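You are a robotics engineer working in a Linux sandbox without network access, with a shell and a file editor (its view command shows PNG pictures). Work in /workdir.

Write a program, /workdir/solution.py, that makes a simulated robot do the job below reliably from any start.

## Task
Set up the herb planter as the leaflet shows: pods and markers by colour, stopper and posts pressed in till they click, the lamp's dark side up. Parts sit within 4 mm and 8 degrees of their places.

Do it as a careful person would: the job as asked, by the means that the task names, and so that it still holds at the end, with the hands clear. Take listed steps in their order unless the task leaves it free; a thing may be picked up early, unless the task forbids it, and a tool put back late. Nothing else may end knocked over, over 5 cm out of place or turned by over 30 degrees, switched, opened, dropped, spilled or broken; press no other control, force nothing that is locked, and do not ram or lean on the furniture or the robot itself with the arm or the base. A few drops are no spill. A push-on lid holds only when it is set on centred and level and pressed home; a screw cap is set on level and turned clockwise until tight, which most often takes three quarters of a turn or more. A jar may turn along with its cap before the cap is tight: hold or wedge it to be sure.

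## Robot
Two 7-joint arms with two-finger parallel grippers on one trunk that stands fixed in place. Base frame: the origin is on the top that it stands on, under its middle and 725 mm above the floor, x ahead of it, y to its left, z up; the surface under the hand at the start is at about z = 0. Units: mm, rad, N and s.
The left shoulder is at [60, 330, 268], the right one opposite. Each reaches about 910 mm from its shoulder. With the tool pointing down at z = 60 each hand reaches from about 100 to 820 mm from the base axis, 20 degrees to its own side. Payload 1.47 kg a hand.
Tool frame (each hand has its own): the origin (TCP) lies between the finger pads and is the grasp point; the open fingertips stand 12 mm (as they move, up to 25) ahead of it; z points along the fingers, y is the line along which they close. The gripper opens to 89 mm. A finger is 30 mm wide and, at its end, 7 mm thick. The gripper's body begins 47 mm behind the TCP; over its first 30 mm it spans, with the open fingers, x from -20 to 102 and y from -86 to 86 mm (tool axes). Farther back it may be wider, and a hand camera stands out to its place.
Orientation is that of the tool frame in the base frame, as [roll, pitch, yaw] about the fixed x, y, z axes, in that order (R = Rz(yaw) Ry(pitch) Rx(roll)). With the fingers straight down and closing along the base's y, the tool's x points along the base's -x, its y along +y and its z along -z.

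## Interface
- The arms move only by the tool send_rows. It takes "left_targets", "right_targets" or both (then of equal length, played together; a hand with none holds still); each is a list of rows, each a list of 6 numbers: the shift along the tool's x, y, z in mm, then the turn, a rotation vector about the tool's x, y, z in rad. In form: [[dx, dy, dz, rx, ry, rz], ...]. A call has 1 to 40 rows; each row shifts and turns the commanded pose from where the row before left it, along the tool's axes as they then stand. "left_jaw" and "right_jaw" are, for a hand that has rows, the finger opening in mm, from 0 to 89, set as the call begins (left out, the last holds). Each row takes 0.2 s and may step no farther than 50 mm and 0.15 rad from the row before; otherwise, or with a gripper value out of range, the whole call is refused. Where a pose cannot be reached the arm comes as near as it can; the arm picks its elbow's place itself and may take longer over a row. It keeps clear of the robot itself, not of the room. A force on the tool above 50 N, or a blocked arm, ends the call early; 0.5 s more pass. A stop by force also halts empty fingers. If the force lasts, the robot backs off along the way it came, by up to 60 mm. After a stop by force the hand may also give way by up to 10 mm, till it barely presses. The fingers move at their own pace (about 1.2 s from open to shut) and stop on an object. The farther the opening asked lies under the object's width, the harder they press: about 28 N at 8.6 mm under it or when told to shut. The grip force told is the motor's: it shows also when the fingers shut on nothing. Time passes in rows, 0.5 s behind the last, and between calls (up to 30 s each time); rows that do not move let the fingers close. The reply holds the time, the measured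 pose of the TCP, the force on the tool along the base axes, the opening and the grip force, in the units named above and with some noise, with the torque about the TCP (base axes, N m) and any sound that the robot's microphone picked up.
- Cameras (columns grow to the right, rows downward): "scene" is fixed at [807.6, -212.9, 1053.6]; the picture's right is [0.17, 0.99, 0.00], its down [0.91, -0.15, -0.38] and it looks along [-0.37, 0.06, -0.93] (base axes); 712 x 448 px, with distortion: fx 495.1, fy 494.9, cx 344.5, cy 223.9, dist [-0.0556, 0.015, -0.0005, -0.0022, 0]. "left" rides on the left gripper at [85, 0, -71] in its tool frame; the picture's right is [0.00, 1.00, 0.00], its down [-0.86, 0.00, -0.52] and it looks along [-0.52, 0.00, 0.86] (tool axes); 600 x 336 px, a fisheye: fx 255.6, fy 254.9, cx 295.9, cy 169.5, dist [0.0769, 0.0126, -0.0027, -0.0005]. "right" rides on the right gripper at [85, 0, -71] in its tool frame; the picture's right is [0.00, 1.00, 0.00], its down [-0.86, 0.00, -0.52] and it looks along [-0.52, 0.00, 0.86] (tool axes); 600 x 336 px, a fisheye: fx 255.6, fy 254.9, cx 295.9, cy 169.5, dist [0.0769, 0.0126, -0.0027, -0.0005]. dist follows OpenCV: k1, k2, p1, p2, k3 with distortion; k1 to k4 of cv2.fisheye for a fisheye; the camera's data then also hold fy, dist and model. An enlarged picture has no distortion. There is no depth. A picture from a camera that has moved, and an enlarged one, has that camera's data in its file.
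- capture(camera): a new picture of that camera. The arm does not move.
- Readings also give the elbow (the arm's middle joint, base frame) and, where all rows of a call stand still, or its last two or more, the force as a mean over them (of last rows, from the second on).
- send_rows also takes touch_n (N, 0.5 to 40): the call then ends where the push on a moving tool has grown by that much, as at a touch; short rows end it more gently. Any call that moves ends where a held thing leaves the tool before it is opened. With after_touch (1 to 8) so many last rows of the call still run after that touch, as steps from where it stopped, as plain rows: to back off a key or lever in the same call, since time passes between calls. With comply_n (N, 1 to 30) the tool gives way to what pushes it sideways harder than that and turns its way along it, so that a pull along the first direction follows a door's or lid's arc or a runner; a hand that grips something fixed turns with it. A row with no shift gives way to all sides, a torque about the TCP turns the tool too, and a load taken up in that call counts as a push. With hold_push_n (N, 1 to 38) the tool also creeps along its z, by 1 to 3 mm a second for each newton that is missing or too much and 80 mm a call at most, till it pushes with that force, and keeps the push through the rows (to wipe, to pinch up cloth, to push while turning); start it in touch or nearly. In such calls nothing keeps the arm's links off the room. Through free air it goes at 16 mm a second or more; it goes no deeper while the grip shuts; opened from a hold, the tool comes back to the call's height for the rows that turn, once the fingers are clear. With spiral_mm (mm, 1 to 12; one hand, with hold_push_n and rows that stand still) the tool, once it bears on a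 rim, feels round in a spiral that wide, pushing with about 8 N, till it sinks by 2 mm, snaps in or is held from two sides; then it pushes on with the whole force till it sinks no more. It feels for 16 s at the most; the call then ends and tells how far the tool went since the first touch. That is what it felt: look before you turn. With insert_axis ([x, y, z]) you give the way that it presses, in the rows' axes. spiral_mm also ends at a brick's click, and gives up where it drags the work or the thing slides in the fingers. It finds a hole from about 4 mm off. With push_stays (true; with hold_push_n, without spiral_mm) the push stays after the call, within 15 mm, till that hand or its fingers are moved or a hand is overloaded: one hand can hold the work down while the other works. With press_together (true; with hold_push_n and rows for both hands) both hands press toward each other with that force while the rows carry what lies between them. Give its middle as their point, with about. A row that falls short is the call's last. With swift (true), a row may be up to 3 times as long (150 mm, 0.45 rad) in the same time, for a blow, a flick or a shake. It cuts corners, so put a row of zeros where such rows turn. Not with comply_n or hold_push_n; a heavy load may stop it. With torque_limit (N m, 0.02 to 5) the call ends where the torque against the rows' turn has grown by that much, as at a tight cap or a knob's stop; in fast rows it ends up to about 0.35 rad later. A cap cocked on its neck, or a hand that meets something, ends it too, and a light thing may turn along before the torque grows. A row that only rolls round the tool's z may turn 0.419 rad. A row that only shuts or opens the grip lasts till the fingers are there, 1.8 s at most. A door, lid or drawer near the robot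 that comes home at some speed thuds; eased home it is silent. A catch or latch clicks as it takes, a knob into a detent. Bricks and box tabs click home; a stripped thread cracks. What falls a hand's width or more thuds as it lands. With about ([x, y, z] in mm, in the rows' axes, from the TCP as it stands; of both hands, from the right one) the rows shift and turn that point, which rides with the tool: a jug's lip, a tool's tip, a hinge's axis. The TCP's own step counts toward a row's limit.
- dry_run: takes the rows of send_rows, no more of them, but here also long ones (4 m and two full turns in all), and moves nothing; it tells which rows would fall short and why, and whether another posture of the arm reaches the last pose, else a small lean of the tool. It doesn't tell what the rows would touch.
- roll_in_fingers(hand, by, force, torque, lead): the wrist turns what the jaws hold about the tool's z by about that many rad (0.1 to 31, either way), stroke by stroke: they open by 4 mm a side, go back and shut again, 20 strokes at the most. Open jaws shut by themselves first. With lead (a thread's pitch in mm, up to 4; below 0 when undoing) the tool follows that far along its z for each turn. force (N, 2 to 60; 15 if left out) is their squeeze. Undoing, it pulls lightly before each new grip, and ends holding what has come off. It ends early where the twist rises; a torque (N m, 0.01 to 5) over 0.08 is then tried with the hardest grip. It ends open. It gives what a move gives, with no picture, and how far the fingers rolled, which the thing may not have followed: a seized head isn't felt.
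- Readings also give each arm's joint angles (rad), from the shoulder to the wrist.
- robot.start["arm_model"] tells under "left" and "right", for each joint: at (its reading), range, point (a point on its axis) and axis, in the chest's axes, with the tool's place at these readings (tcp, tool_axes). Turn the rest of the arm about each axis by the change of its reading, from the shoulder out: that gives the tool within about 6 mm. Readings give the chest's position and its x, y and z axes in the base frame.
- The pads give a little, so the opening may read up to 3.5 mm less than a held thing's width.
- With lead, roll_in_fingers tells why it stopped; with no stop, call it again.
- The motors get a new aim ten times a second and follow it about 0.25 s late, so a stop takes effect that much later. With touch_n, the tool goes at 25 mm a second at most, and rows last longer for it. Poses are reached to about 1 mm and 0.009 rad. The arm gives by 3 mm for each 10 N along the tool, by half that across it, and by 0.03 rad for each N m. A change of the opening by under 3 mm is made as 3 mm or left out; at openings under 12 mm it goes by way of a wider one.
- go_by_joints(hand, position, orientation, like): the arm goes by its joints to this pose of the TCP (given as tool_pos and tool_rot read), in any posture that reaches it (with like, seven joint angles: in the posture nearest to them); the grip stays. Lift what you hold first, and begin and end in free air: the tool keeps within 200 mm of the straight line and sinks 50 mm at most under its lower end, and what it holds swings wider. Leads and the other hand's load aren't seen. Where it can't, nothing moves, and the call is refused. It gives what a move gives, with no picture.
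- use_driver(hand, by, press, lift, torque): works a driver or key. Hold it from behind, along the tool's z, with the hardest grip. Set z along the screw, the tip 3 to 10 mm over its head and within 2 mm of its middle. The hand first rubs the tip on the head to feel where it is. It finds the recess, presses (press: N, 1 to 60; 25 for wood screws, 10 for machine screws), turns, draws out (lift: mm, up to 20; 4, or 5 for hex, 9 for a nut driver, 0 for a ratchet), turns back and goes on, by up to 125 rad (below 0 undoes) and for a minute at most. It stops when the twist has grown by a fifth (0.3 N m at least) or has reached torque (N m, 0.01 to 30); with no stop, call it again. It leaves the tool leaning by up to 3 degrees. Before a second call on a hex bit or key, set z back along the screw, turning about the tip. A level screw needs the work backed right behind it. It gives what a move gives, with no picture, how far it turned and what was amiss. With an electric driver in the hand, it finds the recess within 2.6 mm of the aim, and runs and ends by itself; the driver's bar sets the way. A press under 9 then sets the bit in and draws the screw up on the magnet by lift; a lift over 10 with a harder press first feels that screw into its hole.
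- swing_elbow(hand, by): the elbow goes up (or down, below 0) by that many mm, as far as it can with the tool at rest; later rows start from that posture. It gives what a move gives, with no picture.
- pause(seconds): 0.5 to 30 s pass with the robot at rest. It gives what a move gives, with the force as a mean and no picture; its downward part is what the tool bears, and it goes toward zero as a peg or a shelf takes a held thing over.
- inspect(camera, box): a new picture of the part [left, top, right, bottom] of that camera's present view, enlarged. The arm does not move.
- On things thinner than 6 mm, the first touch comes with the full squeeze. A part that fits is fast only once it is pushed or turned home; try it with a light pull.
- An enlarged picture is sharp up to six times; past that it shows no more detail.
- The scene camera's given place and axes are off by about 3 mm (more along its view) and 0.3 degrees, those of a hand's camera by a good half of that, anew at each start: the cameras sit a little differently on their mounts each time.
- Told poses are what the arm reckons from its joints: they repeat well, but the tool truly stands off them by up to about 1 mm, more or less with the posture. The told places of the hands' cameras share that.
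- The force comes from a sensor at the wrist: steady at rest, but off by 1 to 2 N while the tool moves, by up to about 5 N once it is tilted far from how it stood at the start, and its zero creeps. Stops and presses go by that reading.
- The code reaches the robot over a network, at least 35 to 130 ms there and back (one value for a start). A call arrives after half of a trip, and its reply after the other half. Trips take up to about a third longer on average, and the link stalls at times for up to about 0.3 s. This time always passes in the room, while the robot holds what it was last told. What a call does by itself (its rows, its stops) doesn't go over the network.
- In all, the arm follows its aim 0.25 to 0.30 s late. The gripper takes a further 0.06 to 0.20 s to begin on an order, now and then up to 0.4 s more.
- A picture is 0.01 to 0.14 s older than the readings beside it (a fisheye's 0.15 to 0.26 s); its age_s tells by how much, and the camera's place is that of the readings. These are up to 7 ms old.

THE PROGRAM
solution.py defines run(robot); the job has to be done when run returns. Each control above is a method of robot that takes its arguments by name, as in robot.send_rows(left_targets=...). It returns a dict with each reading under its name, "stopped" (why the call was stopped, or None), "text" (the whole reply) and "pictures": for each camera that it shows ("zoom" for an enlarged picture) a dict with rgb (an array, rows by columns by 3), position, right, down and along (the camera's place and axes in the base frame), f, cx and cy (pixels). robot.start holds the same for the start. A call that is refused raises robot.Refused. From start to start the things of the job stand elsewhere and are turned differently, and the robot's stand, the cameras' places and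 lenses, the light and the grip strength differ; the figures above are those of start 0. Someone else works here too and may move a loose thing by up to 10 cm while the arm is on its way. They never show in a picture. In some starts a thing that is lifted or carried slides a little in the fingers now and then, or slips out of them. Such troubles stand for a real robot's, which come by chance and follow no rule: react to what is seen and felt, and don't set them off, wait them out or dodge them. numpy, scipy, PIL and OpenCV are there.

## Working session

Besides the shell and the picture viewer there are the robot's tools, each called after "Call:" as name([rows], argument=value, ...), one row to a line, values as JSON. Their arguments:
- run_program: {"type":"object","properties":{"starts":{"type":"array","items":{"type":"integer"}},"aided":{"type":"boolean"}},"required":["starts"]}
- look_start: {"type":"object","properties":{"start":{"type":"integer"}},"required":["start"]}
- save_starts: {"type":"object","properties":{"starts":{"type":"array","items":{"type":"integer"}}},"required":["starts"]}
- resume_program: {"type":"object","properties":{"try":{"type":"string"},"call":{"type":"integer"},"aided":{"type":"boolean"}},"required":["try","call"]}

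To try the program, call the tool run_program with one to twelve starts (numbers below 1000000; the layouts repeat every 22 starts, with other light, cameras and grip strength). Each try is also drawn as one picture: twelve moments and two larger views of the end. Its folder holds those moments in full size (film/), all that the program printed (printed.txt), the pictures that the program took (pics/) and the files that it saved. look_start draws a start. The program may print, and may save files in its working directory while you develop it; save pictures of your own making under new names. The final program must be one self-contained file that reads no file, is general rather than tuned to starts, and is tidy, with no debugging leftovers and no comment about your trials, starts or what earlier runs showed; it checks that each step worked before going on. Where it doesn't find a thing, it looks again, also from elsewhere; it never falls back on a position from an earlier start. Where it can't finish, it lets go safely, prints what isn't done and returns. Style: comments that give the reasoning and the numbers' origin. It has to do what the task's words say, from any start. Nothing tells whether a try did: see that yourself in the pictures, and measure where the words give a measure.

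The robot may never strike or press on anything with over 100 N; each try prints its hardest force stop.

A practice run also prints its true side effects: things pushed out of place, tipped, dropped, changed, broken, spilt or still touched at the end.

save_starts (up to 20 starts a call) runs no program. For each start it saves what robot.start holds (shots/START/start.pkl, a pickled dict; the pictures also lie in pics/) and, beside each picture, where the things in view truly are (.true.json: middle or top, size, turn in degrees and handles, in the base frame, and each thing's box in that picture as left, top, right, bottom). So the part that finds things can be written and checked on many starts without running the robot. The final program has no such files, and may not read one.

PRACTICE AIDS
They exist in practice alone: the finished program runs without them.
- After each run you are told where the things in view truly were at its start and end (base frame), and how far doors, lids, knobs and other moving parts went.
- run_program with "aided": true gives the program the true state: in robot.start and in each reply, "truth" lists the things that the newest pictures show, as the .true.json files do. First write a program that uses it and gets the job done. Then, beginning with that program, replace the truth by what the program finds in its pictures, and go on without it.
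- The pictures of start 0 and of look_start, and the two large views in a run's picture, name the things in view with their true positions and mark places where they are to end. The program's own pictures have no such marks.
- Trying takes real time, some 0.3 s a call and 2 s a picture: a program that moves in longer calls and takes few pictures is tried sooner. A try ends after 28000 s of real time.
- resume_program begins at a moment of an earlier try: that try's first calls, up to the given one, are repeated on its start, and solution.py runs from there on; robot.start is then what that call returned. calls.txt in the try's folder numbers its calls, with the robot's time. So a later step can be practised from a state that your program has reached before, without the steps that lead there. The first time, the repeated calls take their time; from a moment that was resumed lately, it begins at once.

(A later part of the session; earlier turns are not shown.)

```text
truly, at the start (base frame, mm): herb planter middle [540.0, 236.0, 42.0], turned 178.0 degrees; seed basket middle [832.0, 177.0, 34.0], turned -14.0 degrees; green seed pod middle [772.0, 156.0, 36.0], turned 178.0 degrees; seedling dome middle [479.0, 63.0, 31.0], turned -91.0 degrees; green herb marker middle [235.0, 114.0, 52.0], turned 178.0 degrees; seed basket middle [908.0, 228.0, 22.0], turned -26.0 degrees; purple seed pod middle [355.0, 153.0, 36.0], turned 75.0 degrees; seedling dome middle [217.0, 334.0, 31.0], turned 17.0 degrees; purple herb marker middle [240.0, 238.0, 52.0], turned 178.0 degrees; seed basket middle [567.0, 3.0, 22.0], turned 1.0 degrees; red seed pod middle [759.0, 266.0, 36.0], turned -139.0 degrees; seedling dome middle [533.0, 352.0, 31.0], turned -24.0 degrees; red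 herb marker middle [237.0, 176.0, 52.0], turned 178.0 degrees; grow lamp middle [535.0, 116.0, 59.0], turned 178.0 degrees; filler stopper middle [286.0, 141.0, 22.0], turned 178.0 degrees; lamp post middle [714.0, 78.0, 79.0], turned 178.0 degrees
truly, at the end (base frame, mm): herb planter middle [540.0, 236.0, 42.0], turned 178.0 degrees; seed basket middle [832.0, 177.0, 34.0], turned -14.0 degrees; green seed pod middle [772.0, 156.0, 36.0], turned 178.0 degrees; seedling dome middle [479.0, 63.0, 31.0], turned -91.0 degrees; green herb marker middle [235.0, 114.0, 52.0], turned 178.0 degrees; seed basket middle [908.0, 228.0, 22.0], turned -26.0 degrees; purple seed pod middle [355.0, 153.0, 36.0], turned 75.0 degrees; seedling dome middle [217.0, 334.0, 31.0], turned 17.0 degrees; purple herb marker middle [240.0, 238.0, 52.0], turned 178.0 degrees; seed basket middle [567.0, 3.0, 22.0], turned 1.0 degrees; red seed pod middle [759.0, 266.0, 36.0], turned -139.0 degrees; seedling dome middle [533.0, 352.0, 31.0], turned -24.0 degrees; red herb marker middle [237.0, 176.0, 52.0], turned 178.0 degrees; grow lamp middle [535.0, 116.0, 59.0], turned 178.0 degrees; filler stopper middle [286.0, 141.0, 22.0], turned 178.0 degrees; lamp post middle [714.0, 78.0, 79.0], turned 178.0 degrees
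Traceback (most recent call last):
  File "solution.py", line 366, in run
    go(a,pose(P['centre'][:2]+[200],turn((b+dy)*Z)@DOWN),jaw=89,floor=300 if k==0 else 0)
    ~~^^^^^^^^^^^^^^^^^^^^^^^^^^^^^^^^^^^^^^^^^^^^^^^^^^^^^^^^^^^^^^^^^^^^^^^^^^^^^^^^^^^
  File "solution.py", line 346, in go
    a.send(path,jaw)
    ~~~~~~^^^^^^^^^^
  File "solution.py", line 306, in send
    raise Trouble(f"the {self.side} hand fell short of its aim")
<run_path>.Trouble: the right hand fell short of its aim

start 19: the program crashed; ended at 18 s after 10 calls; force stops 0; side effects: none; picture: runs/009_start19/film.png
truly, at the start (base frame, mm): herb planter middle [548.0, -138.0, 42.0], turned 88.0 degrees; seed basket middle [461.0, -528.0, 21.0], turned 174.0 degrees; green seed pod middle [475.0, -386.0, 36.0], turned 9.0 degrees; seedling dome middle [571.0, 67.0, 31.0], turned 88.0 degrees; green herb marker middle [426.0, 167.0, 52.0], turned 88.0 degrees; seed basket middle [393.0, -489.0, 28.0], turned 21.0 degrees; purple seed pod middle [503.0, 51.0, 36.0], turned -179.0 degrees; seedling dome middle [629.0, 149.0, 31.0], turned 88.0 degrees; purple herb marker middle [550.0, 162.0, 52.0], turned 88.0 degrees; seed basket middle [366.0, -211.0, 34.0], turned 176.0 degrees; red seed pod middle [582.0, -379.0, 36.0], turned -69.0 degrees; seedling dome middle [662.0, -29.0, 31.0], turned -71.0 degrees; red herb marker middle [488.0, 165.0, 52.0], turned 88.0 degrees; grow lamp middle [428.0, -133.0, 59.0], turned 88.0 degrees; filler stopper middle [453.0, 116.0, 22.0], turned 88.0 degrees; lamp post middle [391.0, -312.0, 79.0], turned 88.0 degrees
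truly, at the end (base frame, mm): herb planter middle [548.0, -138.0, 42.0], turned 88.0 degrees; seed basket middle [461.0, -528.0, 21.0], turned 174.0 degrees; green seed pod middle [475.0, -386.0, 36.0], turned 9.0 degrees; seedling dome middle [571.0, 67.0, 31.0], turned 88.0 degrees; green herb marker middle [426.0, 167.0, 52.0], turned 88.0 degrees; seed basket middle [393.0, -489.0, 28.0], turned 21.0 degrees; purple seed pod middle [503.0, 51.0, 36.0], turned -179.0 degrees; seedling dome middle [629.0, 149.0, 31.0], turned 88.0 degrees; purple herb marker middle [550.0, 162.0, 52.0], turned 88.0 degrees; seed basket middle [366.0, -211.0, 34.0], turned 176.0 degrees; red seed pod middle [582.0, -379.0, 36.0], turned -69.0 degrees; seedling dome middle [662.0, -29.0, 31.0], turned -71.0 degrees; red herb marker middle [488.0, 165.0, 52.0], turned 88.0 degrees; grow lamp middle [428.0, -133.0, 59.0], turned 88.0 degrees; filler stopper middle [453.0, 116.0, 22.0], turned 88.0 degrees; lamp post middle [391.0, -312.0, 79.0], turned 88.0 degrees
Traceback (most recent call last):
  File "solution.py", line 366, in run
    go(a,pose(P['centre'][:2]+[200],turn((b+dy)*Z)@DOWN),jaw=89,floor=300 if k==0 else 0)
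    ~~^^^^^^^^^^^^^^^^^^^^^^^^^^^^^^^^^^^^^^^^^^^^^^^^^^^^^^^^^^^^^^^^^^^^^^^^^^^^^^^^^^^
  File "solution.py", line 346, in go
    a.send(path,jaw)
    ~~~~~~^^^^^^^^^^
  File "solution.py", line 306, in send
    raise Trouble(f"the {self.side} hand fell short of its aim")
<run_path>.Trouble: the left hand fell short of its aim

start 20: the program ran to its end; ended at 72 s after 61 calls; force stops 0; side effects: none; picture: runs/009_start20/film.png
truly, at the start (base frame, mm): herb planter middle [529.0, -52.0, 42.0], turned -85.0 degrees; seed basket middle [397.0, -448.0, 22.0], turned 49.0 degrees; green seed pod middle [462.0, -278.0, 36.0], turned 89.0 degrees; seedling dome middle [608.0, 162.0, 31.0], turned -17.0 degrees; green herb marker middle [409.0, 258.0, 52.0], turned 89.0 degrees; seed basket middle [386.0, -346.0, 34.0], turned 89.0 degrees; purple seed pod middle [490.0, 171.0, 36.0], turned 22.0 degrees; seedling dome middle [661.0, 309.0, 25.0], turned -51.0 degrees; purple herb marker middle [533.0, 256.0, 52.0], turned 89.0 degrees; seed basket middle [597.0, -313.0, 34.0], turned 14.0 degrees; red seed pod middle [516.0, -270.0, 36.0], turned -173.0 degrees; seedling dome middle [656.0, -46.0, 31.0], turned -161.0 degrees; red herb marker middle [471.0, 257.0, 52.0], turned 89.0 degrees; grow lamp middle [417.0, -42.0, 59.0], turned 89.0 degrees; filler stopper middle [437.0, 208.0, 22.0], turned 89.0 degrees; lamp post middle [383.0, -221.0, 79.0], turned 89.0 degrees
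truly, at the end (base frame, mm): herb planter middle [529.0, -52.0, 42.0], turned -85.0 degrees; seed basket middle [397.0, -448.0, 22.0], turned 49.0 degrees; green seed pod middle [462.0, -278.0, 36.0], turned 89.0 degrees; seedling dome middle [608.0, 162.0, 31.0], turned -17.0 degrees; green herb marker middle [409.0, 258.0, 52.0], turned 89.0 degrees; seed basket middle [386.0, -346.0, 34.0], turned 89.0 degrees; purple seed pod middle [490.0, 171.0, 36.0], turned 22.0 degrees; seedling dome middle [661.0, 309.0, 25.0], turned -51.0 degrees; purple herb marker middle [533.0, 256.0, 52.0], turned 89.0 degrees; seed basket middle [597.0, -313.0, 34.0], turned 14.0 degrees; red seed pod middle [516.0, -270.0, 36.0], turned -173.0 degrees; seedling dome middle [656.0, -46.0, 31.0], turned -161.0 degrees; red herb marker middle [471.0, 257.0, 52.0], turned 89.0 degrees; grow lamp middle [417.0, -42.0, 59.0], turned 89.0 degrees; filler stopper middle [437.0, 208.0, 22.0], turned 89.0 degrees; lamp post middle [383.0, -221.0, 79.0], turned 89.0 degrees
.................................................................................................................................................................................................................................................................................................................................................................................................................................................................................................................................................................................................................................................................................................................................................................................................................................................................................................................................................................................................................................................................................................................................................................................................................................................................................................................................................................................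..................................................................................................................................................................................................................................................................................................................................................................................................................................................................................................................................................................................................................................................................................................................................................................................................................................................................................................................................................................................................................................................................................................................................................................................................................

start 21: the program ran to its end; ended at 69 s after 61 calls; force stops 0; side effects: none; picture: runs/009_start21/film.png
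truly, at the start (base frame, mm): herb planter middle [490.0, -21.0, 42.0], turned 135.0 degrees; seed basket middle [723.0, -175.0, 34.0], turned 66.0 degrees; green seed pod middle [607.0, -236.0, 36.0], turned 135.0 degrees; seedling dome middle [355.0, 246.0, 31.0], turned 173.0 degrees; green herb marker middle [183.0, 96.0, 52.0], turned 135.0 degrees; seed basket middle [754.0, -281.0, 22.0], turned -85.0 degrees; purple seed pod middle [299.0, 71.0, 36.0], turned 135.0 degrees; seedling dome middle [148.0, 44.0, 26.0], turned -3.0 degrees; purple herb marker middle [271.0, 184.0, 52.0], turned 135.0 degrees; seed basket middle [426.0, -209.0, 34.0], turned -29.0 degrees; red seed pod middle [650.0, -202.0, 36.0], turned 131.0 degrees; seedling dome middle [588.0, 64.0, 28.0], turned 146.0 degrees; red herb marker middle [227.0, 140.0, 52.0], turned 135.0 degrees; grow lamp middle [406.0, -106.0, 59.0], turned 135.0 degrees; filler stopper middle [239.0, 81.0, 22.0], turned 135.0 degrees; lamp post middle [512.0, -254.0, 79.0], turned 135.0 degrees
truly, at the end (base frame, mm): herb planter middle [490.0, -21.0, 42.0], turned 135.0 degrees; seed basket middle [723.0, -175.0, 34.0], turned 66.0 degrees; green seed pod middle [607.0, -236.0, 36.0], turned 135.0 degrees; seedling dome middle [355.0, 246.0, 31.0], turned 173.0 degrees; green herb marker middle [183.0, 96.0, 52.0], turned 135.0 degrees; seed basket middle [754.0, -281.0, 22.0], turned -85.0 degrees; purple seed pod middle [299.0, 71.0, 36.0], turned 135.0 degrees; seedling dome middle [148.0, 44.0, 26.0], turned -3.0 degrees; purple herb marker middle [271.0, 184.0, 52.0], turned 135.0 degrees; seed basket middle [426.0, -209.0, 34.0], turned -29.0 degrees; red seed pod middle [650.0, -202.0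, 36.0], turned 131.0 degrees; seedling dome middle [588.0, 64.0, 28.0], turned 146.0 degrees; red herb marker middle [227.0, 140.0, 52.0], turned 135.0 degrees; grow lamp middle [406.0, -106.0, 59.0], turned 135.0 degrees; filler stopper middle [239.0, 81.0, 22.0], turned 135.0 degrees; lamp post middle [512.0, -254.0, 79.0], turned 135.0 degrees
..................................................................................................................................................................................................................................................................................................................................................................................................................................................................................................................................................................................................................................................................................................................................................................................................................................................................................................................................................................................................................................................................................................................................................................................................................................................................................................................................................................................................................................................................................................................................................................................................................................................................................................................................................................................................................................................................................................................................................................................................................................................................................................................................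.................................................................................................................................................................................................................................................................................................................................................................................................................................................................
```

```bash
cd /workdir; ls runs; cut -c1-150 runs/009*/printed.txt | grep -v '^\.\.\.'
```

```text
003_start6
004_start20
005_start17
006_start4
007_start4
008_start17
008_start6
009_start0
009_start1
009_start14
009_start16
009_start17
009_start18
009_start19
009_start20
009_start21
009_start3
009_start4
009_start9
Traceback (most recent call last):
  File "solution.py", line 366, in run
    go(a,pose(P['centre'][:2]+[200],turn((b+dy)*Z)@DOWN),jaw=89,floor=300 if k==0 else 0)
    ~~^^^^^^^^^^^^^^^^^^^^^^^^^^^^^^^^^^^^^^^^^^^^^^^^^^^^^^^^^^^^^^^^^^^^^^^^^^^^^^^^^^^
  File "solution.py", line 346, in go
    a.send(path,jaw)
    ~~~~~~^^^^^^^^^^
  File "solution.py", line 306, in send
    raise Trouble(f"the {self.side} hand fell short of its aim")
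<run_path>.Trouble: the left hand fell short of its aim
Traceback (most recent call last):
  File "solution.py", line 366, in run
    go(a,pose(P['centre'][:2]+[200],turn((b+dy)*Z)@DOWN),jaw=89,floor=300 if k==0 else 0)
    ~~^^^^^^^^^^^^^^^^^^^^^^^^^^^^^^^^^^^^^^^^^^^^^^^^^^^^^^^^^^^^^^^^^^^^^^^^^^^^^^^^^^^
  File "solution.py", line 346, in go
    a.send(path,jaw)
    ~~~~~~^^^^^^^^^^
  File "solution.py", line 306, in send
    raise Trouble(f"the {self.side} hand fell short of its aim")
<run_path>.Trouble: the left hand fell short of its aim
Traceback (most recent call last):
  File "solution.py", line 366, in run
    go(a,pose(P['centre'][:2]+[200],turn((b+dy)*Z)@DOWN),jaw=89,floor=300 if k==0 else 0)
    ~~^^^^^^^^^^^^^^^^^^^^^^^^^^^^^^^^^^^^^^^^^^^^^^^^^^^^^^^^^^^^^^^^^^^^^^^^^^^^^^^^^^^
  File "solution.py", line 346, in go
    a.send(path,jaw)
    ~~~~~~^^^^^^^^^^
  File "solution.py", line 306, in send
    raise Trouble(f"the {self.side} hand fell short of its aim")
<run_path>.Trouble: the right hand fell short of its aim
Traceback (most recent call last):
  File "solution.py", line 366, in run
    go(a,pose(P['centre'][:2]+[200],turn((b+dy)*Z)@DOWN),jaw=89,floor=300 if k==0 else 0)
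    ~~^^^^^^^^^^^^^^^^^^^^^^^^^^^^^^^^^^^^^^^^^^^^^^^^^^^^^^^^^^^^^^^^^^^^^^^^^^^^^^^^^^^
  File "solution.py", line 346, in go
    a.send(path,jaw)
    ~~~~~~^^^^^^^^^^
  File "solution.py", line 306, in send
    raise Trouble(f"the {self.side} hand fell short of its aim")
<run_path>.Trouble: the left hand fell short of its aim
Traceback (most recent call last):
  File "solution.py", line 366, in run
    go(a,pose(P['centre'][:2]+[200],turn((b+dy)*Z)@DOWN),jaw=89,floor=300 if k==0 else 0)
    ~~^^^^^^^^^^^^^^^^^^^^^^^^^^^^^^^^^^^^^^^^^^^^^^^^^^^^^^^^^^^^^^^^^^^^^^^^^^^^^^^^^^^
  File "solution.py", line 346, in go
    a.send(path,jaw)
    ~~~~~~^^^^^^^^^^
  File "solution.py", line 306, in send
    raise Trouble(f"the {self.side} hand fell short of its aim")
<run_path>.Trouble: the left hand fell short of its aim
```

```bash
cd /workdir && ls -la . src dev tmp runs | head -150 && cat src/a_head.py src/b_geometry.py
```

```text
.:
total 56
drwxr-xr-x  9 agent agent  4096 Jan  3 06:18 .
drwxr-xr-x 22 root  root   4096 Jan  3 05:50 ..
drwxr-xr-x  2 agent agent  4096 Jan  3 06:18 dev
drwxr-xr-x  2 agent agent  4096 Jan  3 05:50 pics
drwxr-xr-x 21 agent agent  4096 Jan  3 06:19 runs
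drwxr-xr-x 42 agent agent  4096 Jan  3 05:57 shots
-rw-r--r--  1 agent agent 17888 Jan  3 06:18 solution.py
drwxr-xr-x  2 agent agent  4096 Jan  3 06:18 src
drwxr-xr-x  3 agent agent  4096 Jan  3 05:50 start0
drwxr-xr-x  2 agent agent  4096 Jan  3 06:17 tmp

dev:
total 20
drwxr-xr-x 2 agent agent 4096 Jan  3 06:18 .
drwxr-xr-x 9 agent agent 4096 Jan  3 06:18 ..
-rw-r--r-- 1 agent agent 1841 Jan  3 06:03 base0.py
-rw-r--r-- 1 agent agent 1982 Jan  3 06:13 cam0.py
-rw-r--r-- 1 agent agent 2961 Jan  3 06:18 collect.py

runs:
total 84
drwxr-xr-x 21 agent agent 4096 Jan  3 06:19 .
drwxr-xr-x  9 agent agent 4096 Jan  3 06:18 ..
drwxr-xr-x  4 agent agent 4096 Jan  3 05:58 003_start6
drwxr-xr-x  3 agent agent 4096 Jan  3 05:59 004_start20
drwxr-xr-x  4 agent agent 4096 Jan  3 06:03 005_start17
drwxr-xr-x  4 agent agent 4096 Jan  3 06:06 006_start4
drwxr-xr-x  4 agent agent 4096 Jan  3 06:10 007_start4
drwxr-xr-x  4 agent agent 4096 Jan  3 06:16 008_start17
drwxr-xr-x  4 agent agent 4096 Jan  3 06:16 008_start6
drwxr-xr-x  4 agent agent 4096 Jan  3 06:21 009_start0
drwxr-xr-x  4 agent agent 4096 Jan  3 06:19 009_start1
drwxr-xr-x  4 agent agent 4096 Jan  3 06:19 009_start14
drwxr-xr-x  4 agent agent 4096 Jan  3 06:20 009_start16
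drwxr-xr-x  4 agent agent 4096 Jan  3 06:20 009_start17
drwxr-xr-x  4 agent agent 4096 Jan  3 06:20 009_start18
drwxr-xr-x  4 agent agent 4096 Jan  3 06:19 009_start19
drwxr-xr-x  4 agent agent 4096 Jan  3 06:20 009_start20
drwxr-xr-x  4 agent agent 4096 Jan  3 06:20 009_start21
drwxr-xr-x  4 agent agent 4096 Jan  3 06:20 009_start3
drwxr-xr-x  4 agent agent 4096 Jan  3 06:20 009_start4
drwxr-xr-x  4 agent agent 4096 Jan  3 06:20 009_start9

src:
total 32
drwxr-xr-x 2 agent agent 4096 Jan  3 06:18 .
drwxr-xr-x 9 agent agent 4096 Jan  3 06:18 ..
-rw-r--r-- 1 agent agent  659 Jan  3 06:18 a_head.py
-rw-r--r-- 1 agent agent 5926 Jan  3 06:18 b_geometry.py
-rw-r--r-- 1 agent agent 8342 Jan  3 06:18 e_arm.py

tmp:
total 12120
drwxr-xr-x 2 agent agent    4096 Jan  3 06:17 .
drwxr-xr-x 9 agent agent    4096 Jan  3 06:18 ..
-rw-r--r-- 1 agent agent  942102 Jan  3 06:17 a.png
-rw-r--r-- 1 agent agent 2829182 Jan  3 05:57 m0.png
-rw-r--r-- 1 agent agent 2807554 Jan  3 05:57 m12.png
-rw-r--r-- 1 agent agent 3033067 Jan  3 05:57 m18.png
-rw-r--r-- 1 agent agent 2766875 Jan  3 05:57 m6.png
-rw-r--r-- 1 agent agent     480 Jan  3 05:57 mont.py
-rw-r--r-- 1 agent agent     856 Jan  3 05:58 tab.py
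-rw-r--r-- 1 agent agent    1169 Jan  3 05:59 tab2.py
"""Sets up the herb planter in the leaflet's order: baskets, pods, domes, markers, stopper, posts, lamp.

Every thing has a small model made of boxes, cylinders and the edges that show in a picture. The scene
camera finds the things, the hand cameras measure them again just before each grasp and each insertion,
and the same models tell which grasps and paths are free. A part that lies or leans is stood up first.
Each part is checked in its place before the next one is fetched.

Lengths are in mm, angles in rad, forces in N. A pose is a 4 x 4 matrix in the base frame.
"""
import itertools
from functools import lru_cache

import cv2
import numpy as np

# ---------------------------------------------------------------------------------------- geometry

X, Y, Z = np.eye(3)
norm = np.linalg.norm


def unit(v):
    return v / (norm(v, axis=-1, keepdims=True) + 1e-12)


def turn(rotvec):
    return cv2.Rodrigues(np.array(rotvec, float))[0]


def rotvec(R):
    """The rotation vector of R; written out for small turns, which OpenCV rounds to zero."""
    if np.trace(R) > 2.9999:
        return np.array([R[2, 1] - R[1, 2], R[0, 2] - R[2, 0], R[1, 0] - R[0, 1]]) / 2
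    return cv2.Rodrigues(np.array(R, float))[0].ravel()


def pose(position=(0, 0, 0), R=np.eye(3)):
    T = np.eye(4)
    T[:3, :3], T[:3, 3] = R, position
    return T


def inverse(T):
    return pose(-T[:3, :3].T @ T[:3, 3], T[:3, :3].T)


def apply(T, points):
    return np.asarray(points, float) @ T[:3, :3].T + T[:3, 3]


def shifted(T, by):
    return pose(T[:3, 3] + by, T[:3, :3])


def angle(a, b):
    return np.arctan2(norm(np.cross(a, b)), a @ b)


def swing(a, b):
    """The rotation vector of the shortest turn that takes direction a to direction b."""
    axis = np.cross(a, b)
    if norm(axis) < 1e-9:
        axis = np.cross(a, X if abs(a[0]) < 0.9 else Y)
    return unit(axis) * angle(a, b)


def heading(v):
    return np.arctan2(v[1], v[0])


def wrap(a):
    return (a + np.pi) % (2 * np.pi) - np.pi


def around(count):
    return np.arange(count) * 2 * np.pi / count


def apart(A, B):
    return norm(A[:3, 3] - B[:3, 3])


def between(A, B, step, step_turn=0.14):
    """Evenly spaced poses from A (left out) to B. A row may turn by 0.15 rad at most."""
    shift, rv = B[:3, 3] - A[:3, 3], rotvec(B[:3, :3] @ A[:3, :3].T)
    n = int(max(1, np.ceil(norm(shift) / step), np.ceil(norm(rv) / step_turn)))
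    return [pose(A[:3, 3] + shift * k / n, turn(rv * k / n) @ A[:3, :3]) for k in range(1, n + 1)]


class Solids:
    """A set of boxes and cylinders: each has a pose, three half sizes and a flag for round."""

    def __init__(self, poses=(), half=(), is_round=()):
        self.poses = np.array(poses, float).reshape(-1, 4, 4)
        self.half = np.array(half, float).reshape(-1, 3)
        self.is_round = np.array(is_round, bool)

    def __add__(self, other):
        return Solids(np.r_[self.poses, other.poses], np.r_[self.half, other.half],
                      np.r_[self.is_round, other.is_round])

    def moved(self, T):
        return Solids(T @ self.poses, self.half, self.is_round)

    def only(self, keep):
        return Solids(self.poses[keep], self.half[keep], self.is_round[keep])

    def _local(self, points):
        """The points in each solid's own frame, as [solid, axis, point]."""
        return self.poses[:, :3, :3].transpose(0, 2, 1) @ (points.T - self.poses[:, :3, 3:])

    def distances(self, points):
        """Signed distance of each point from each solid, as [solid, point]."""
        local, is_round = self._local(points), self.is_round
        over = np.abs(local) - self.half[:, :, None]
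        over[is_round, 0] = np.sqrt(local[is_round, 0] ** 2 + local[is_round, 1] ** 2) - self.half[is_round, :1]
        over[is_round, 1] = -1e3
        return np.sqrt((np.maximum(over, 0) ** 2).sum(1)) + np.minimum(over.max(1), 0)

    def near(self, centre, radius):
        return self.only(self.distances(centre[None])[:, 0] < radius)

    def clearance(self, points, enough=40.0):
        """The smallest distance of any of the points from any solid, as far as it is under `enough`."""
        low, high = points.min(0), points.max(0)
        reach = (np.abs(self.poses[:, :3, :3]) @ self.half[:, :, None])[..., 0] + enough
        centres = self.poses[:, :3, 3]
        close = self.only(((centres + reach > low) & (centres - reach < high)).all(1))
        return close.distances(points).min(initial=enough)

    def hide(self, points, eye, shrink=0.0):
        """Which points cannot be seen from `eye`: the sight line is cut with each solid's slabs."""
        start = self._local(points)
        ray = self._local(eye[None]) - start + 1e-9
        half = np.maximum(self.half - shrink, 0.01)[:, :, None]
        middle, spread = -start / ray, half / np.abs(ray)
        s, r = start[self.is_round, :2], ray[self.is_round, :2]
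        length = (r * r).sum(1)
        nearest = -(s * r).sum(1) / length
        chord = nearest ** 2 - ((s * s).sum(1) - half[self.is_round, 0] ** 2) / length
        middle[self.is_round, :2] = nearest[:, None]
        spread[self.is_round, :2] = (np.sign(chord) * np.sqrt(np.abs(chord)))[:, None]
        return (np.maximum((middle - spread).max(1), 0) < np.minimum((middle + spread).min(1), 1)).any(0)

    def surfaces(self, spacing):
        """For each solid, points on its surface that are at most `spacing` apart."""
        clouds = []
        for T, half, is_round in zip(self.poses, self.half, self.is_round):
            counts = np.ceil(2 * half / spacing).astype(int) + 1
            if is_round:
                counts[:2] = np.maximum(counts[:2], 5)
            grid = np.stack(np.meshgrid(*[np.linspace(-1, 1, n) for n in counts]), -1).reshape(-1, 3)
            grid = grid[np.abs(grid).max(1) == 1]
            if is_round:
                grid[:, :2] = unit(grid[:, :2]) * np.abs(grid[:, :2]).max(1, keepdims=True)
            clouds.append(apply(T, grid * half))
        return clouds


def box(x, y, z):
    """A box, given by its ranges along the three axes."""
    ranges = np.array([x, y, z], float)
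    return Solids([pose(ranges.mean(1))], [np.abs(ranges[:, 1] - ranges[:, 0]) / 2], [False])


def cylinder(radius, z0, z1, x=0.0, y=0.0):
    return Solids([pose([x, y, (z0 + z1) / 2])], [[radius, radius, abs(z1 - z0) / 2]], [True])


def bar(a, b, half_x, half_y):
    """A box that runs from point a to point b."""
    a, b = np.array(a, float), np.array(b, float)
    return Solids([pose((a + b) / 2, turn(swing(Z, b - a)))], [[half_x, half_y, norm(b - a) / 2]], [False])
```

```bash
cd /workdir && cat src/e_arm.py && cat dev/collect.py && cat dev/cam0.py && cat tmp/tab.py
```

```text
# ---------------------------------------------------------------------------------------- the arms

DOWN = np.diag([1.0, -1.0, -1.0])  # fingers straight down, the hand camera on the +x side


class Trouble(Exception):
    """A step did not work; the job looks again and tries anew."""


def link_reach(opening):
    """A finger rides on two parallel 55 mm links: how far they reach outward and forward."""
    outward = opening / 2 - 9.0
    return outward, np.sqrt(55.0 ** 2 - outward ** 2)


def fingertip(opening):
    """How far the fingertips stand ahead of the TCP: 12 when open, 25 when nearly shut."""
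    return link_reach(opening)[1] - 30.0


@lru_cache(None)
def gripper(opening):
    """The gripper's solids in the tool frame (measured in pictures of it) and points on their surface."""
    pad, tip = opening / 2, fingertip(opening)
    outward, forward = link_reach(opening)
    pivot = np.array([0, 35.0, -91.0])
    joint = pivot + [0, outward, forward]
    knuckle = pivot + turn(-0.38 * X) @ (joint - pivot) * 0.9
    finger = (box((-16, 16), (pad, pad + 7.5), (tip - 40, tip))
              + box((-9, 9), (pad + 7.5, pad + 14), (tip - 40, tip - 8))
              + box((-14, 14), (pad + 4, pad + 18), (tip - 54, tip - 40))
              + bar(joint, [0, pad + 11, tip - 46], 12, 7.5)
              + bar(knuckle - 0.2 * (joint - knuckle), joint, 7, 7.5) + bar(pivot, knuckle, 7, 7))
    fingers = finger + finger.moved(pose(R=turn(np.pi * Z)))
    body = (box((-24, 30), (-52, 52), (-75, -47)) + box((-35, 36), (-51, 51), (-150, -75))
            + box((-57, -35), (-25, 25), (-122, -82)))
    camera = box((75, 109), (-13, 13), (-101, -67)) + bar([35, 0, -122], [85, 0, -88], 7, 6)
    points = np.vstack(fingers.surfaces(8) + (body + camera).surfaces(13))
    return fingers + body, points[points[:, 2] > -125]


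class Arm:
    """One arm: its readings, a model that foretells its posture, and moves given as poses."""

    def __init__(self, robot, side):
        self.robot, self.side = robot, side
        model = robot.start["arm_model"][side]
        chest = np.array(robot.start["chest position"])
        self.at, self.range = np.array(model["at"]), np.array(model["range"])
        self.points, self.axes = np.array(model["point"]) + chest, unit(np.array(model["axis"]))
        self.tool_at = pose(model["tcp"] + chest, np.array(model["tool_axes"]).T)
        self.shoulder = self.points[0]
        self.mount_error = np.eye(4)  # how the camera truly sits, against where it is said to sit
        self.read(robot.start)
        self.aim = self.tool  # the commanded pose, from which the next rows count

    def read(self, reply):
        side = self.side
        roll, pitch, yaw = reply[side + "_tool_rot"]
        self.tool = pose(reply[side + "_tool_pos"], turn(yaw * Z) @ turn(pitch * Y) @ turn(roll * X))
        self.joints = np.array(reply[side + "_joint angles"])
        self.force = np.array(reply[side + "_contact_force"])
        self.moment = np.array(reply[side + "_moment"])
        self.opening, self.squeeze = reply[side + "_grip_width"], reply[side + "_grip_force"]

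    def forward(self, joints):
        """The tool's pose, and each joint's point and axis, for these joint angles."""
        R, t, points, axes = np.eye(3), np.zeros(3), [], []
        for point, axis, change in zip(self.points, self.axes, joints - self.at):
            points.append(R @ point + t)
            axes.append(R @ axis)
            R = R @ turn(axis * change)
            t = points[-1] - R @ point
        return pose(t, R) @ self.tool_at, np.array(points), np.array(axes)

    def follow(self, joints, goal):
        """The joints at `goal`, reached as the arm does it, by the least joint motion; None if out of reach."""
        for _ in range(30):
            T, points, axes = self.forward(joints)
            # Lengths are scaled by 300 mm so that they weigh about as much as angles.
            error = np.r_[(goal[:3, 3] - T[:3, 3]) / 300, rotvec(goal[:3, :3] @ T[:3, :3].T)]
            if norm(error) < 0.01:
                inside = (joints > self.range[:, 0] + 0.08) & (joints < self.range[:, 1] - 0.08)
                # The elbow is stretched at 0.4 rad; close to that the arm gets slow and inexact.
                return joints if inside.all() and joints[3] > 0.7 else None
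            J = np.r_[np.cross(axes, T[:3, 3] - points).T / 300, axes.T]
            step = J.T @ np.linalg.solve(J @ J.T + 1e-3 * np.eye(6), error)
            joints = joints + step * min(1.0, 0.5 / np.abs(step).max())
        return None

    def posture(self, goal):
        """Joints for `goal` with the elbow up and the wrist's roll within half a turn of its middle."""
        sense = self.axes[0][2]  # the arms are mirror images
        bearing = heading(goal[:3, 3] - 247 * goal[:3, 2] - self.shoulder)
        roll = wrap(bearing - self.lean_and_yaw(goal)[1])
        return self.follow(np.array([sense * bearing, 0.3, 0, 1.8, 0, 1.0, sense * roll]), goal)

    @staticmethod
    def lean_and_yaw(T):
        lean = swing(-Z, T[:3, 2])
        return lean, heading(turn(-lean) @ T[:3, 0])

    def links(self, joints):
        """Centres of balls of 48 mm radius that fill the links, with the housings beside joints 2, 4 and 6."""
        T, p, a = self.forward(joints)
        share = np.linspace(0, 1, 6)[:, None]
        forearm_end = p[4] + a[4] * ((p[3] - p[4]) @ a[4])
        upper, fore = p[1] + share * (p[2] - p[1]), p[4] + share * (forearm_end - p[4])
        wrist = T[:3, 3] - np.array([[160], [205], [250]]) * T[:3, 2]
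        housings = [middle + side * out for side in (-1, 1) for middle, out in
                    ((upper[1], 55 * a[1]), (p[3], 55 * a[3]), (fore[4], 40 * a[3]), (p[5], 40 * a[5]))]
        return np.vstack([upper[1:], fore, wrist, housings])

    def send(self, path, jaw=None, **options):
        """Plays a list of poses as rows and returns the last reply."""
        for first in range(0, len(path), 40):
            rows = []
            for T in path[first:first + 40]:
                step = inverse(self.aim) @ T
                rows.append([float(v) for v in np.r_[step[:3, 3], rotvec(step[:3, :3])].round(6)])
                self.aim = T
            options[self.side + "_targets"] = rows
            if jaw is not None:
                options[self.side + "_jaw"] = float(jaw)
            reply = self.robot.send_rows(**options)
            self.read(reply)
            fell_short = "out of reach" in reply["text"]
            if reply["stopped"] or fell_short or "hold_push_n" in options:
                self.aim = self.tool
                if fell_short:
                    raise Trouble(f"the {self.side} hand fell short of its aim")
                break
        return reply

    def routes(self, goal):
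        """Paths to `goal`: up, across in an arc about the shoulder, and down; the lowest ones first."""
        start = self.aim
        (lean0, yaw0), (lean1, yaw1) = self.lean_and_yaw(start), self.lean_and_yaw(goal)
        a, b = (start[:3, 3] - self.shoulder)[:2], (goal[:3, 3] - self.shoulder)[:2]
        # The wrist turns the way that keeps joint 7 off its ends, even where that is the longer one.
        roll0 = self.axes[0][2] * self.joints[6]
        roll0 += wrap(heading(a) - yaw0 - roll0)
        spin = heading(b) - heading(a) - (wrap(heading(b) - yaw1) - roll0)
        arc = np.hypot(norm(b) - norm(a), max(norm(a), norm(b)) * (heading(b) - heading(a)))
        n = int(max(1, np.ceil(arc / 45), np.ceil(np.hypot(spin, norm(lean1 - lean0)) / 0.13)))
        for floor in [0.0, *np.arange(min(start[2, 3], goal[2, 3]) + 30, 460, 30)]:
            z0, z1 = max(start[2, 3], floor), max(goal[2, 3], floor)
            corners = [start]
            for s in np.linspace(0, 1, n + 1):
                bearing, radius = heading(a) + s * (heading(b) - heading(a)), norm(a) + s * (norm(b) - norm(a))
                x, y = self.shoulder[:2] + radius * np.array([np.cos(bearing), np.sin(bearing)])
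                R = turn(lean0 + s * (lean1 - lean0)) @ turn((yaw0 + s * spin) * Z) @ DOWN
                corners.append(pose([x, y, z0 + s * (z1 - z0)], R))
            corners.append(goal)
            yield [T for A, B in zip(corners, corners[1:]) if np.abs(A - B).max() > 1e-4
                   for T in between(A, B, 48)] or [goal]


import pickle
def project0(c,P):
    q=(np.asarray(P,float)-c['position'])@np.array([c['right'],c['down'],c['along']]).T
    return q[...,:2]/q[...,2:]*c['f']+[c['cx'],c['cy']]
def run(robot):
    arms={s:Arm(robot,s) for s in ('left','right')}
    D=[]; truth=robot.start['truth']
    def keep(tag,r,**kw):
        D.append(dict(tag=tag,pic=list(r['pictures'].values())[0],arms={s:(a.tool,a.joints,a.opening) for s,a in arms.items()},truth=r.get('truth'),**kw))
    def go(a,T,jaw=None,floor=0):
        for path in a.routes(T):
            if min(p[2,3] for p in path[len(path)//3:2*len(path)//3+1])>=floor: break
        a.send(path,jaw)
    def park(a):
        s=np.sign(a.shoulder[1]); go(a,pose([380,560*s,380],turn(0.3*s*Z)@DOWN),floor=340)
    for a in arms.values(): park(a)
    keep('scene',robot.capture(camera='scene')); sc=D[0]['pic']
    L=[t for t in truth if t['name']=='grow lamp'][0]; P=[t for t in truth if t['name']=='herb planter'][0]
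    TL=pose(L['centre'][:2]+[0],turn(np.radians(L['yaw'])*Z))
    uv=project0(sc,apply(TL,[[u,v,30] for u in range(-470,421,40) for v in range(-300,171,40)]))
    uv=uv[(uv>0).all(1)&(uv<[712,448]).all(1)]
    d=norm(sc['position']-P['centre']); w=600*sc['f']/d; size=np.array([w,w*448/712]); m=45*sc['f']/d
    lo,hi=uv.min(0),uv.max(0); n=np.ceil((hi-lo-2*m)/(size-2*m)).astype(int)
    for x in np.linspace(lo[0],hi[0]-size[0],n[0]):
        for y in np.linspace(lo[1],hi[1]-size[1],n[1]):
            if ((uv>np.array([x,y])+m)&(uv<np.array([x,y])+size-m)).all(1).any():
                keep('tile',robot.inspect(camera='scene',box=[int(x),int(y),int(x+size[0]),int(min(447,y+size[1]))]))
    front=np.radians(L['yaw'])-np.pi/2
    extra=[dict(name='lamp post',centre=list(apply(TL,[195,30,79])))]
    for s,a in arms.items():
        b=heading(np.array(P['centre'])-a.shoulder)
        for k,dy in enumerate((-1.5,0,1.5)):
            go(a,pose(P['centre'][:2]+[200],turn((b+dy)*Z)@DOWN),jaw=89,floor=300 if k==0 else 0)
            keep('calib',robot.inspect(camera=s,box=[120,20,480,222]),side=s)
            keep('calibf',robot.capture(camera=s),side=s)
        TT=sorted([t for t in truth+extra if t['name']!='herb planter'],key=lambda t:abs(apply(inverse(TL),t['centre'])[0]))
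        for t in TT:
            if (apply(inverse(TL),t['centre'])[0]>-50)!=(s=='left'): continue
            T=pose(list(t['centre'][:2])+[185],turn(front*Z)@DOWN)
            for k in range(12):
                if a.posture(T) is not None and norm((T[:3,3]-a.shoulder)[:2])<640: break
                T=shifted(T,-20*unit((T[:3,3]-a.shoulder)*[1,1,0]))
            else: print('skip',t); continue
            try: go(a,T,jaw=66)
            except Trouble as e: print(e,t); continue
            keep('hover',robot.inspect(camera=s,box=[196,40,396,240]),side=s,thing=t)
        park(a)
    pickle.dump(dict(D=D,start={k:v for k,v in robot.start.items() if k!='pictures'}),open('data.pkl','wb'))
    print('.'*3000)
import numpy as np, cv2, pickle
def project(c,P):
    P=np.asarray(P,float)
    R=np.array([c['right'],c['down'],c['along']])
    q=(P-c['position'])@R.T
    x,y,z=q[...,0],q[...,1],q[...,2]
    m=c.get('model'); fy=c.get('fy',c['f'])
    if m=='fisheye':
        r=np.hypot(x,y)+1e-12; th=np.arctan2(r,z); k=c['dist']
        td=th*(1+k[0]*th**2+k[1]*th**4+k[2]*th**6+k[3]*th**8)
        a,b=x/r*td,y/r*td
    else:
        a,b=x/z,y/z
        if m=='radial':
            k1,k2,p1,p2,k3=c['dist']; r2=a*a+b*b; g=1+k1*r2+k2*r2*r2+k3*r2**3
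            a,b=a*g+2*p1*a*b+p2*(r2+2*a*a), b*g+p1*(r2+2*b*b)+2*p2*a*b
    return np.stack([c['f']*a+c['cx'],fy*b+c['cy']],-1)
def rect(c,x0,x1,y0,y1,z,s=4):
    X,Y=np.meshgrid(np.arange(x0,x1,1/s),np.arange(y0,y1,1/s),indexing='ij')
    uv=project(c,np.stack([X,Y,np.full_like(X,z)],-1)).astype(np.float32)
    return cv2.remap(c['rgb'],uv[...,0],uv[...,1],cv2.INTER_CUBIC)
def load(f):
    return list(pickle.load(open(f,'rb'))['pictures'].values())[0]
def plane(c,o,ex,ey,x0,x1,y0,y1,s=4,grid=10,gamma=1.0):
    X,Y=np.meshgrid(np.arange(x0,x1,1/s),np.arange(y0,y1,1/s))
    uv=project(c,np.array(o)+X[...,None]*np.array(ex)+Y[...,None]*np.array(ey)).astype(np.float32)
    im=cv2.remap(c['rgb'],uv[...,0],uv[...,1],cv2.INTER_CUBIC)
    im=np.ascontiguousarray((255*(im/255.)**gamma).astype(np.uint8)[:,:,::-1]); ov=im.copy()
    for x in range(-1000,1000,grid):
        if x0<=x<x1:
            cv2.line(ov,(int((x-x0)*s),0),(int((x-x0)*s),10000),(255,255,0) if x else (0,0,255),1)
            if x%(2*grid)==0: cv2.putText(im,str(x),(int((x-x0)*s)+1,10),0,0.35,(0,255,0),1);cv2.putText(ov,str(x),(int((x-x0)*s)+1,10),0,0.35,(0,255,0),1)
        if y0<=x<y1:
            cv2.line(ov,(0,int((x-y0)*s)),(10000,int((x-y0)*s)),(255,255,0) if x else (0,0,255),1)
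            cv2.putText(im,str(x),(0,int((x-y0)*s)-1),0,0.35,(0,255,0),1);cv2.putText(ov,str(x),(0,int((x-y0)*s)-1),0,0.35,(0,255,0),1)
    return cv2.addWeighted(im,.65,ov,.35,0)
import pickle, numpy as np, json
def things(i):
    out={}
    for c in ['scene','left','right']:
        for t in json.load(open(f'shots/{i}/pics/000_{c}.true.json'))['things']:
            out[(t['name'],tuple(t['centre']))]=t
    return list(out.values())
if __name__=='__main__':
  for i in range(40):
    T=things(i)
    d=pickle.load(open(f'shots/{i}/start.pkl','rb'))
    P=[t for t in T if t['name']=='herb planter'][0]
    L=[t for t in T if t['name']=='grow lamp'][0]
    a=np.radians(L['yaw']); R=np.array([[np.cos(a),np.sin(a)],[-np.sin(a),np.cos(a)]])
    print(i,len(T),'planter',P['centre'],P['yaw'],'lamp',L['centre'],L['yaw'],L['tilt'],'rel',np.round(R@(np.array(P['centre'][:2])-L['centre'][:2])),'cam',d['pictures']['scene']['position'].round(), d['pictures']['scene']['f'],
      [(t['name'][-6:],t['tilt']) for t in T if t['tilt']>0])
```

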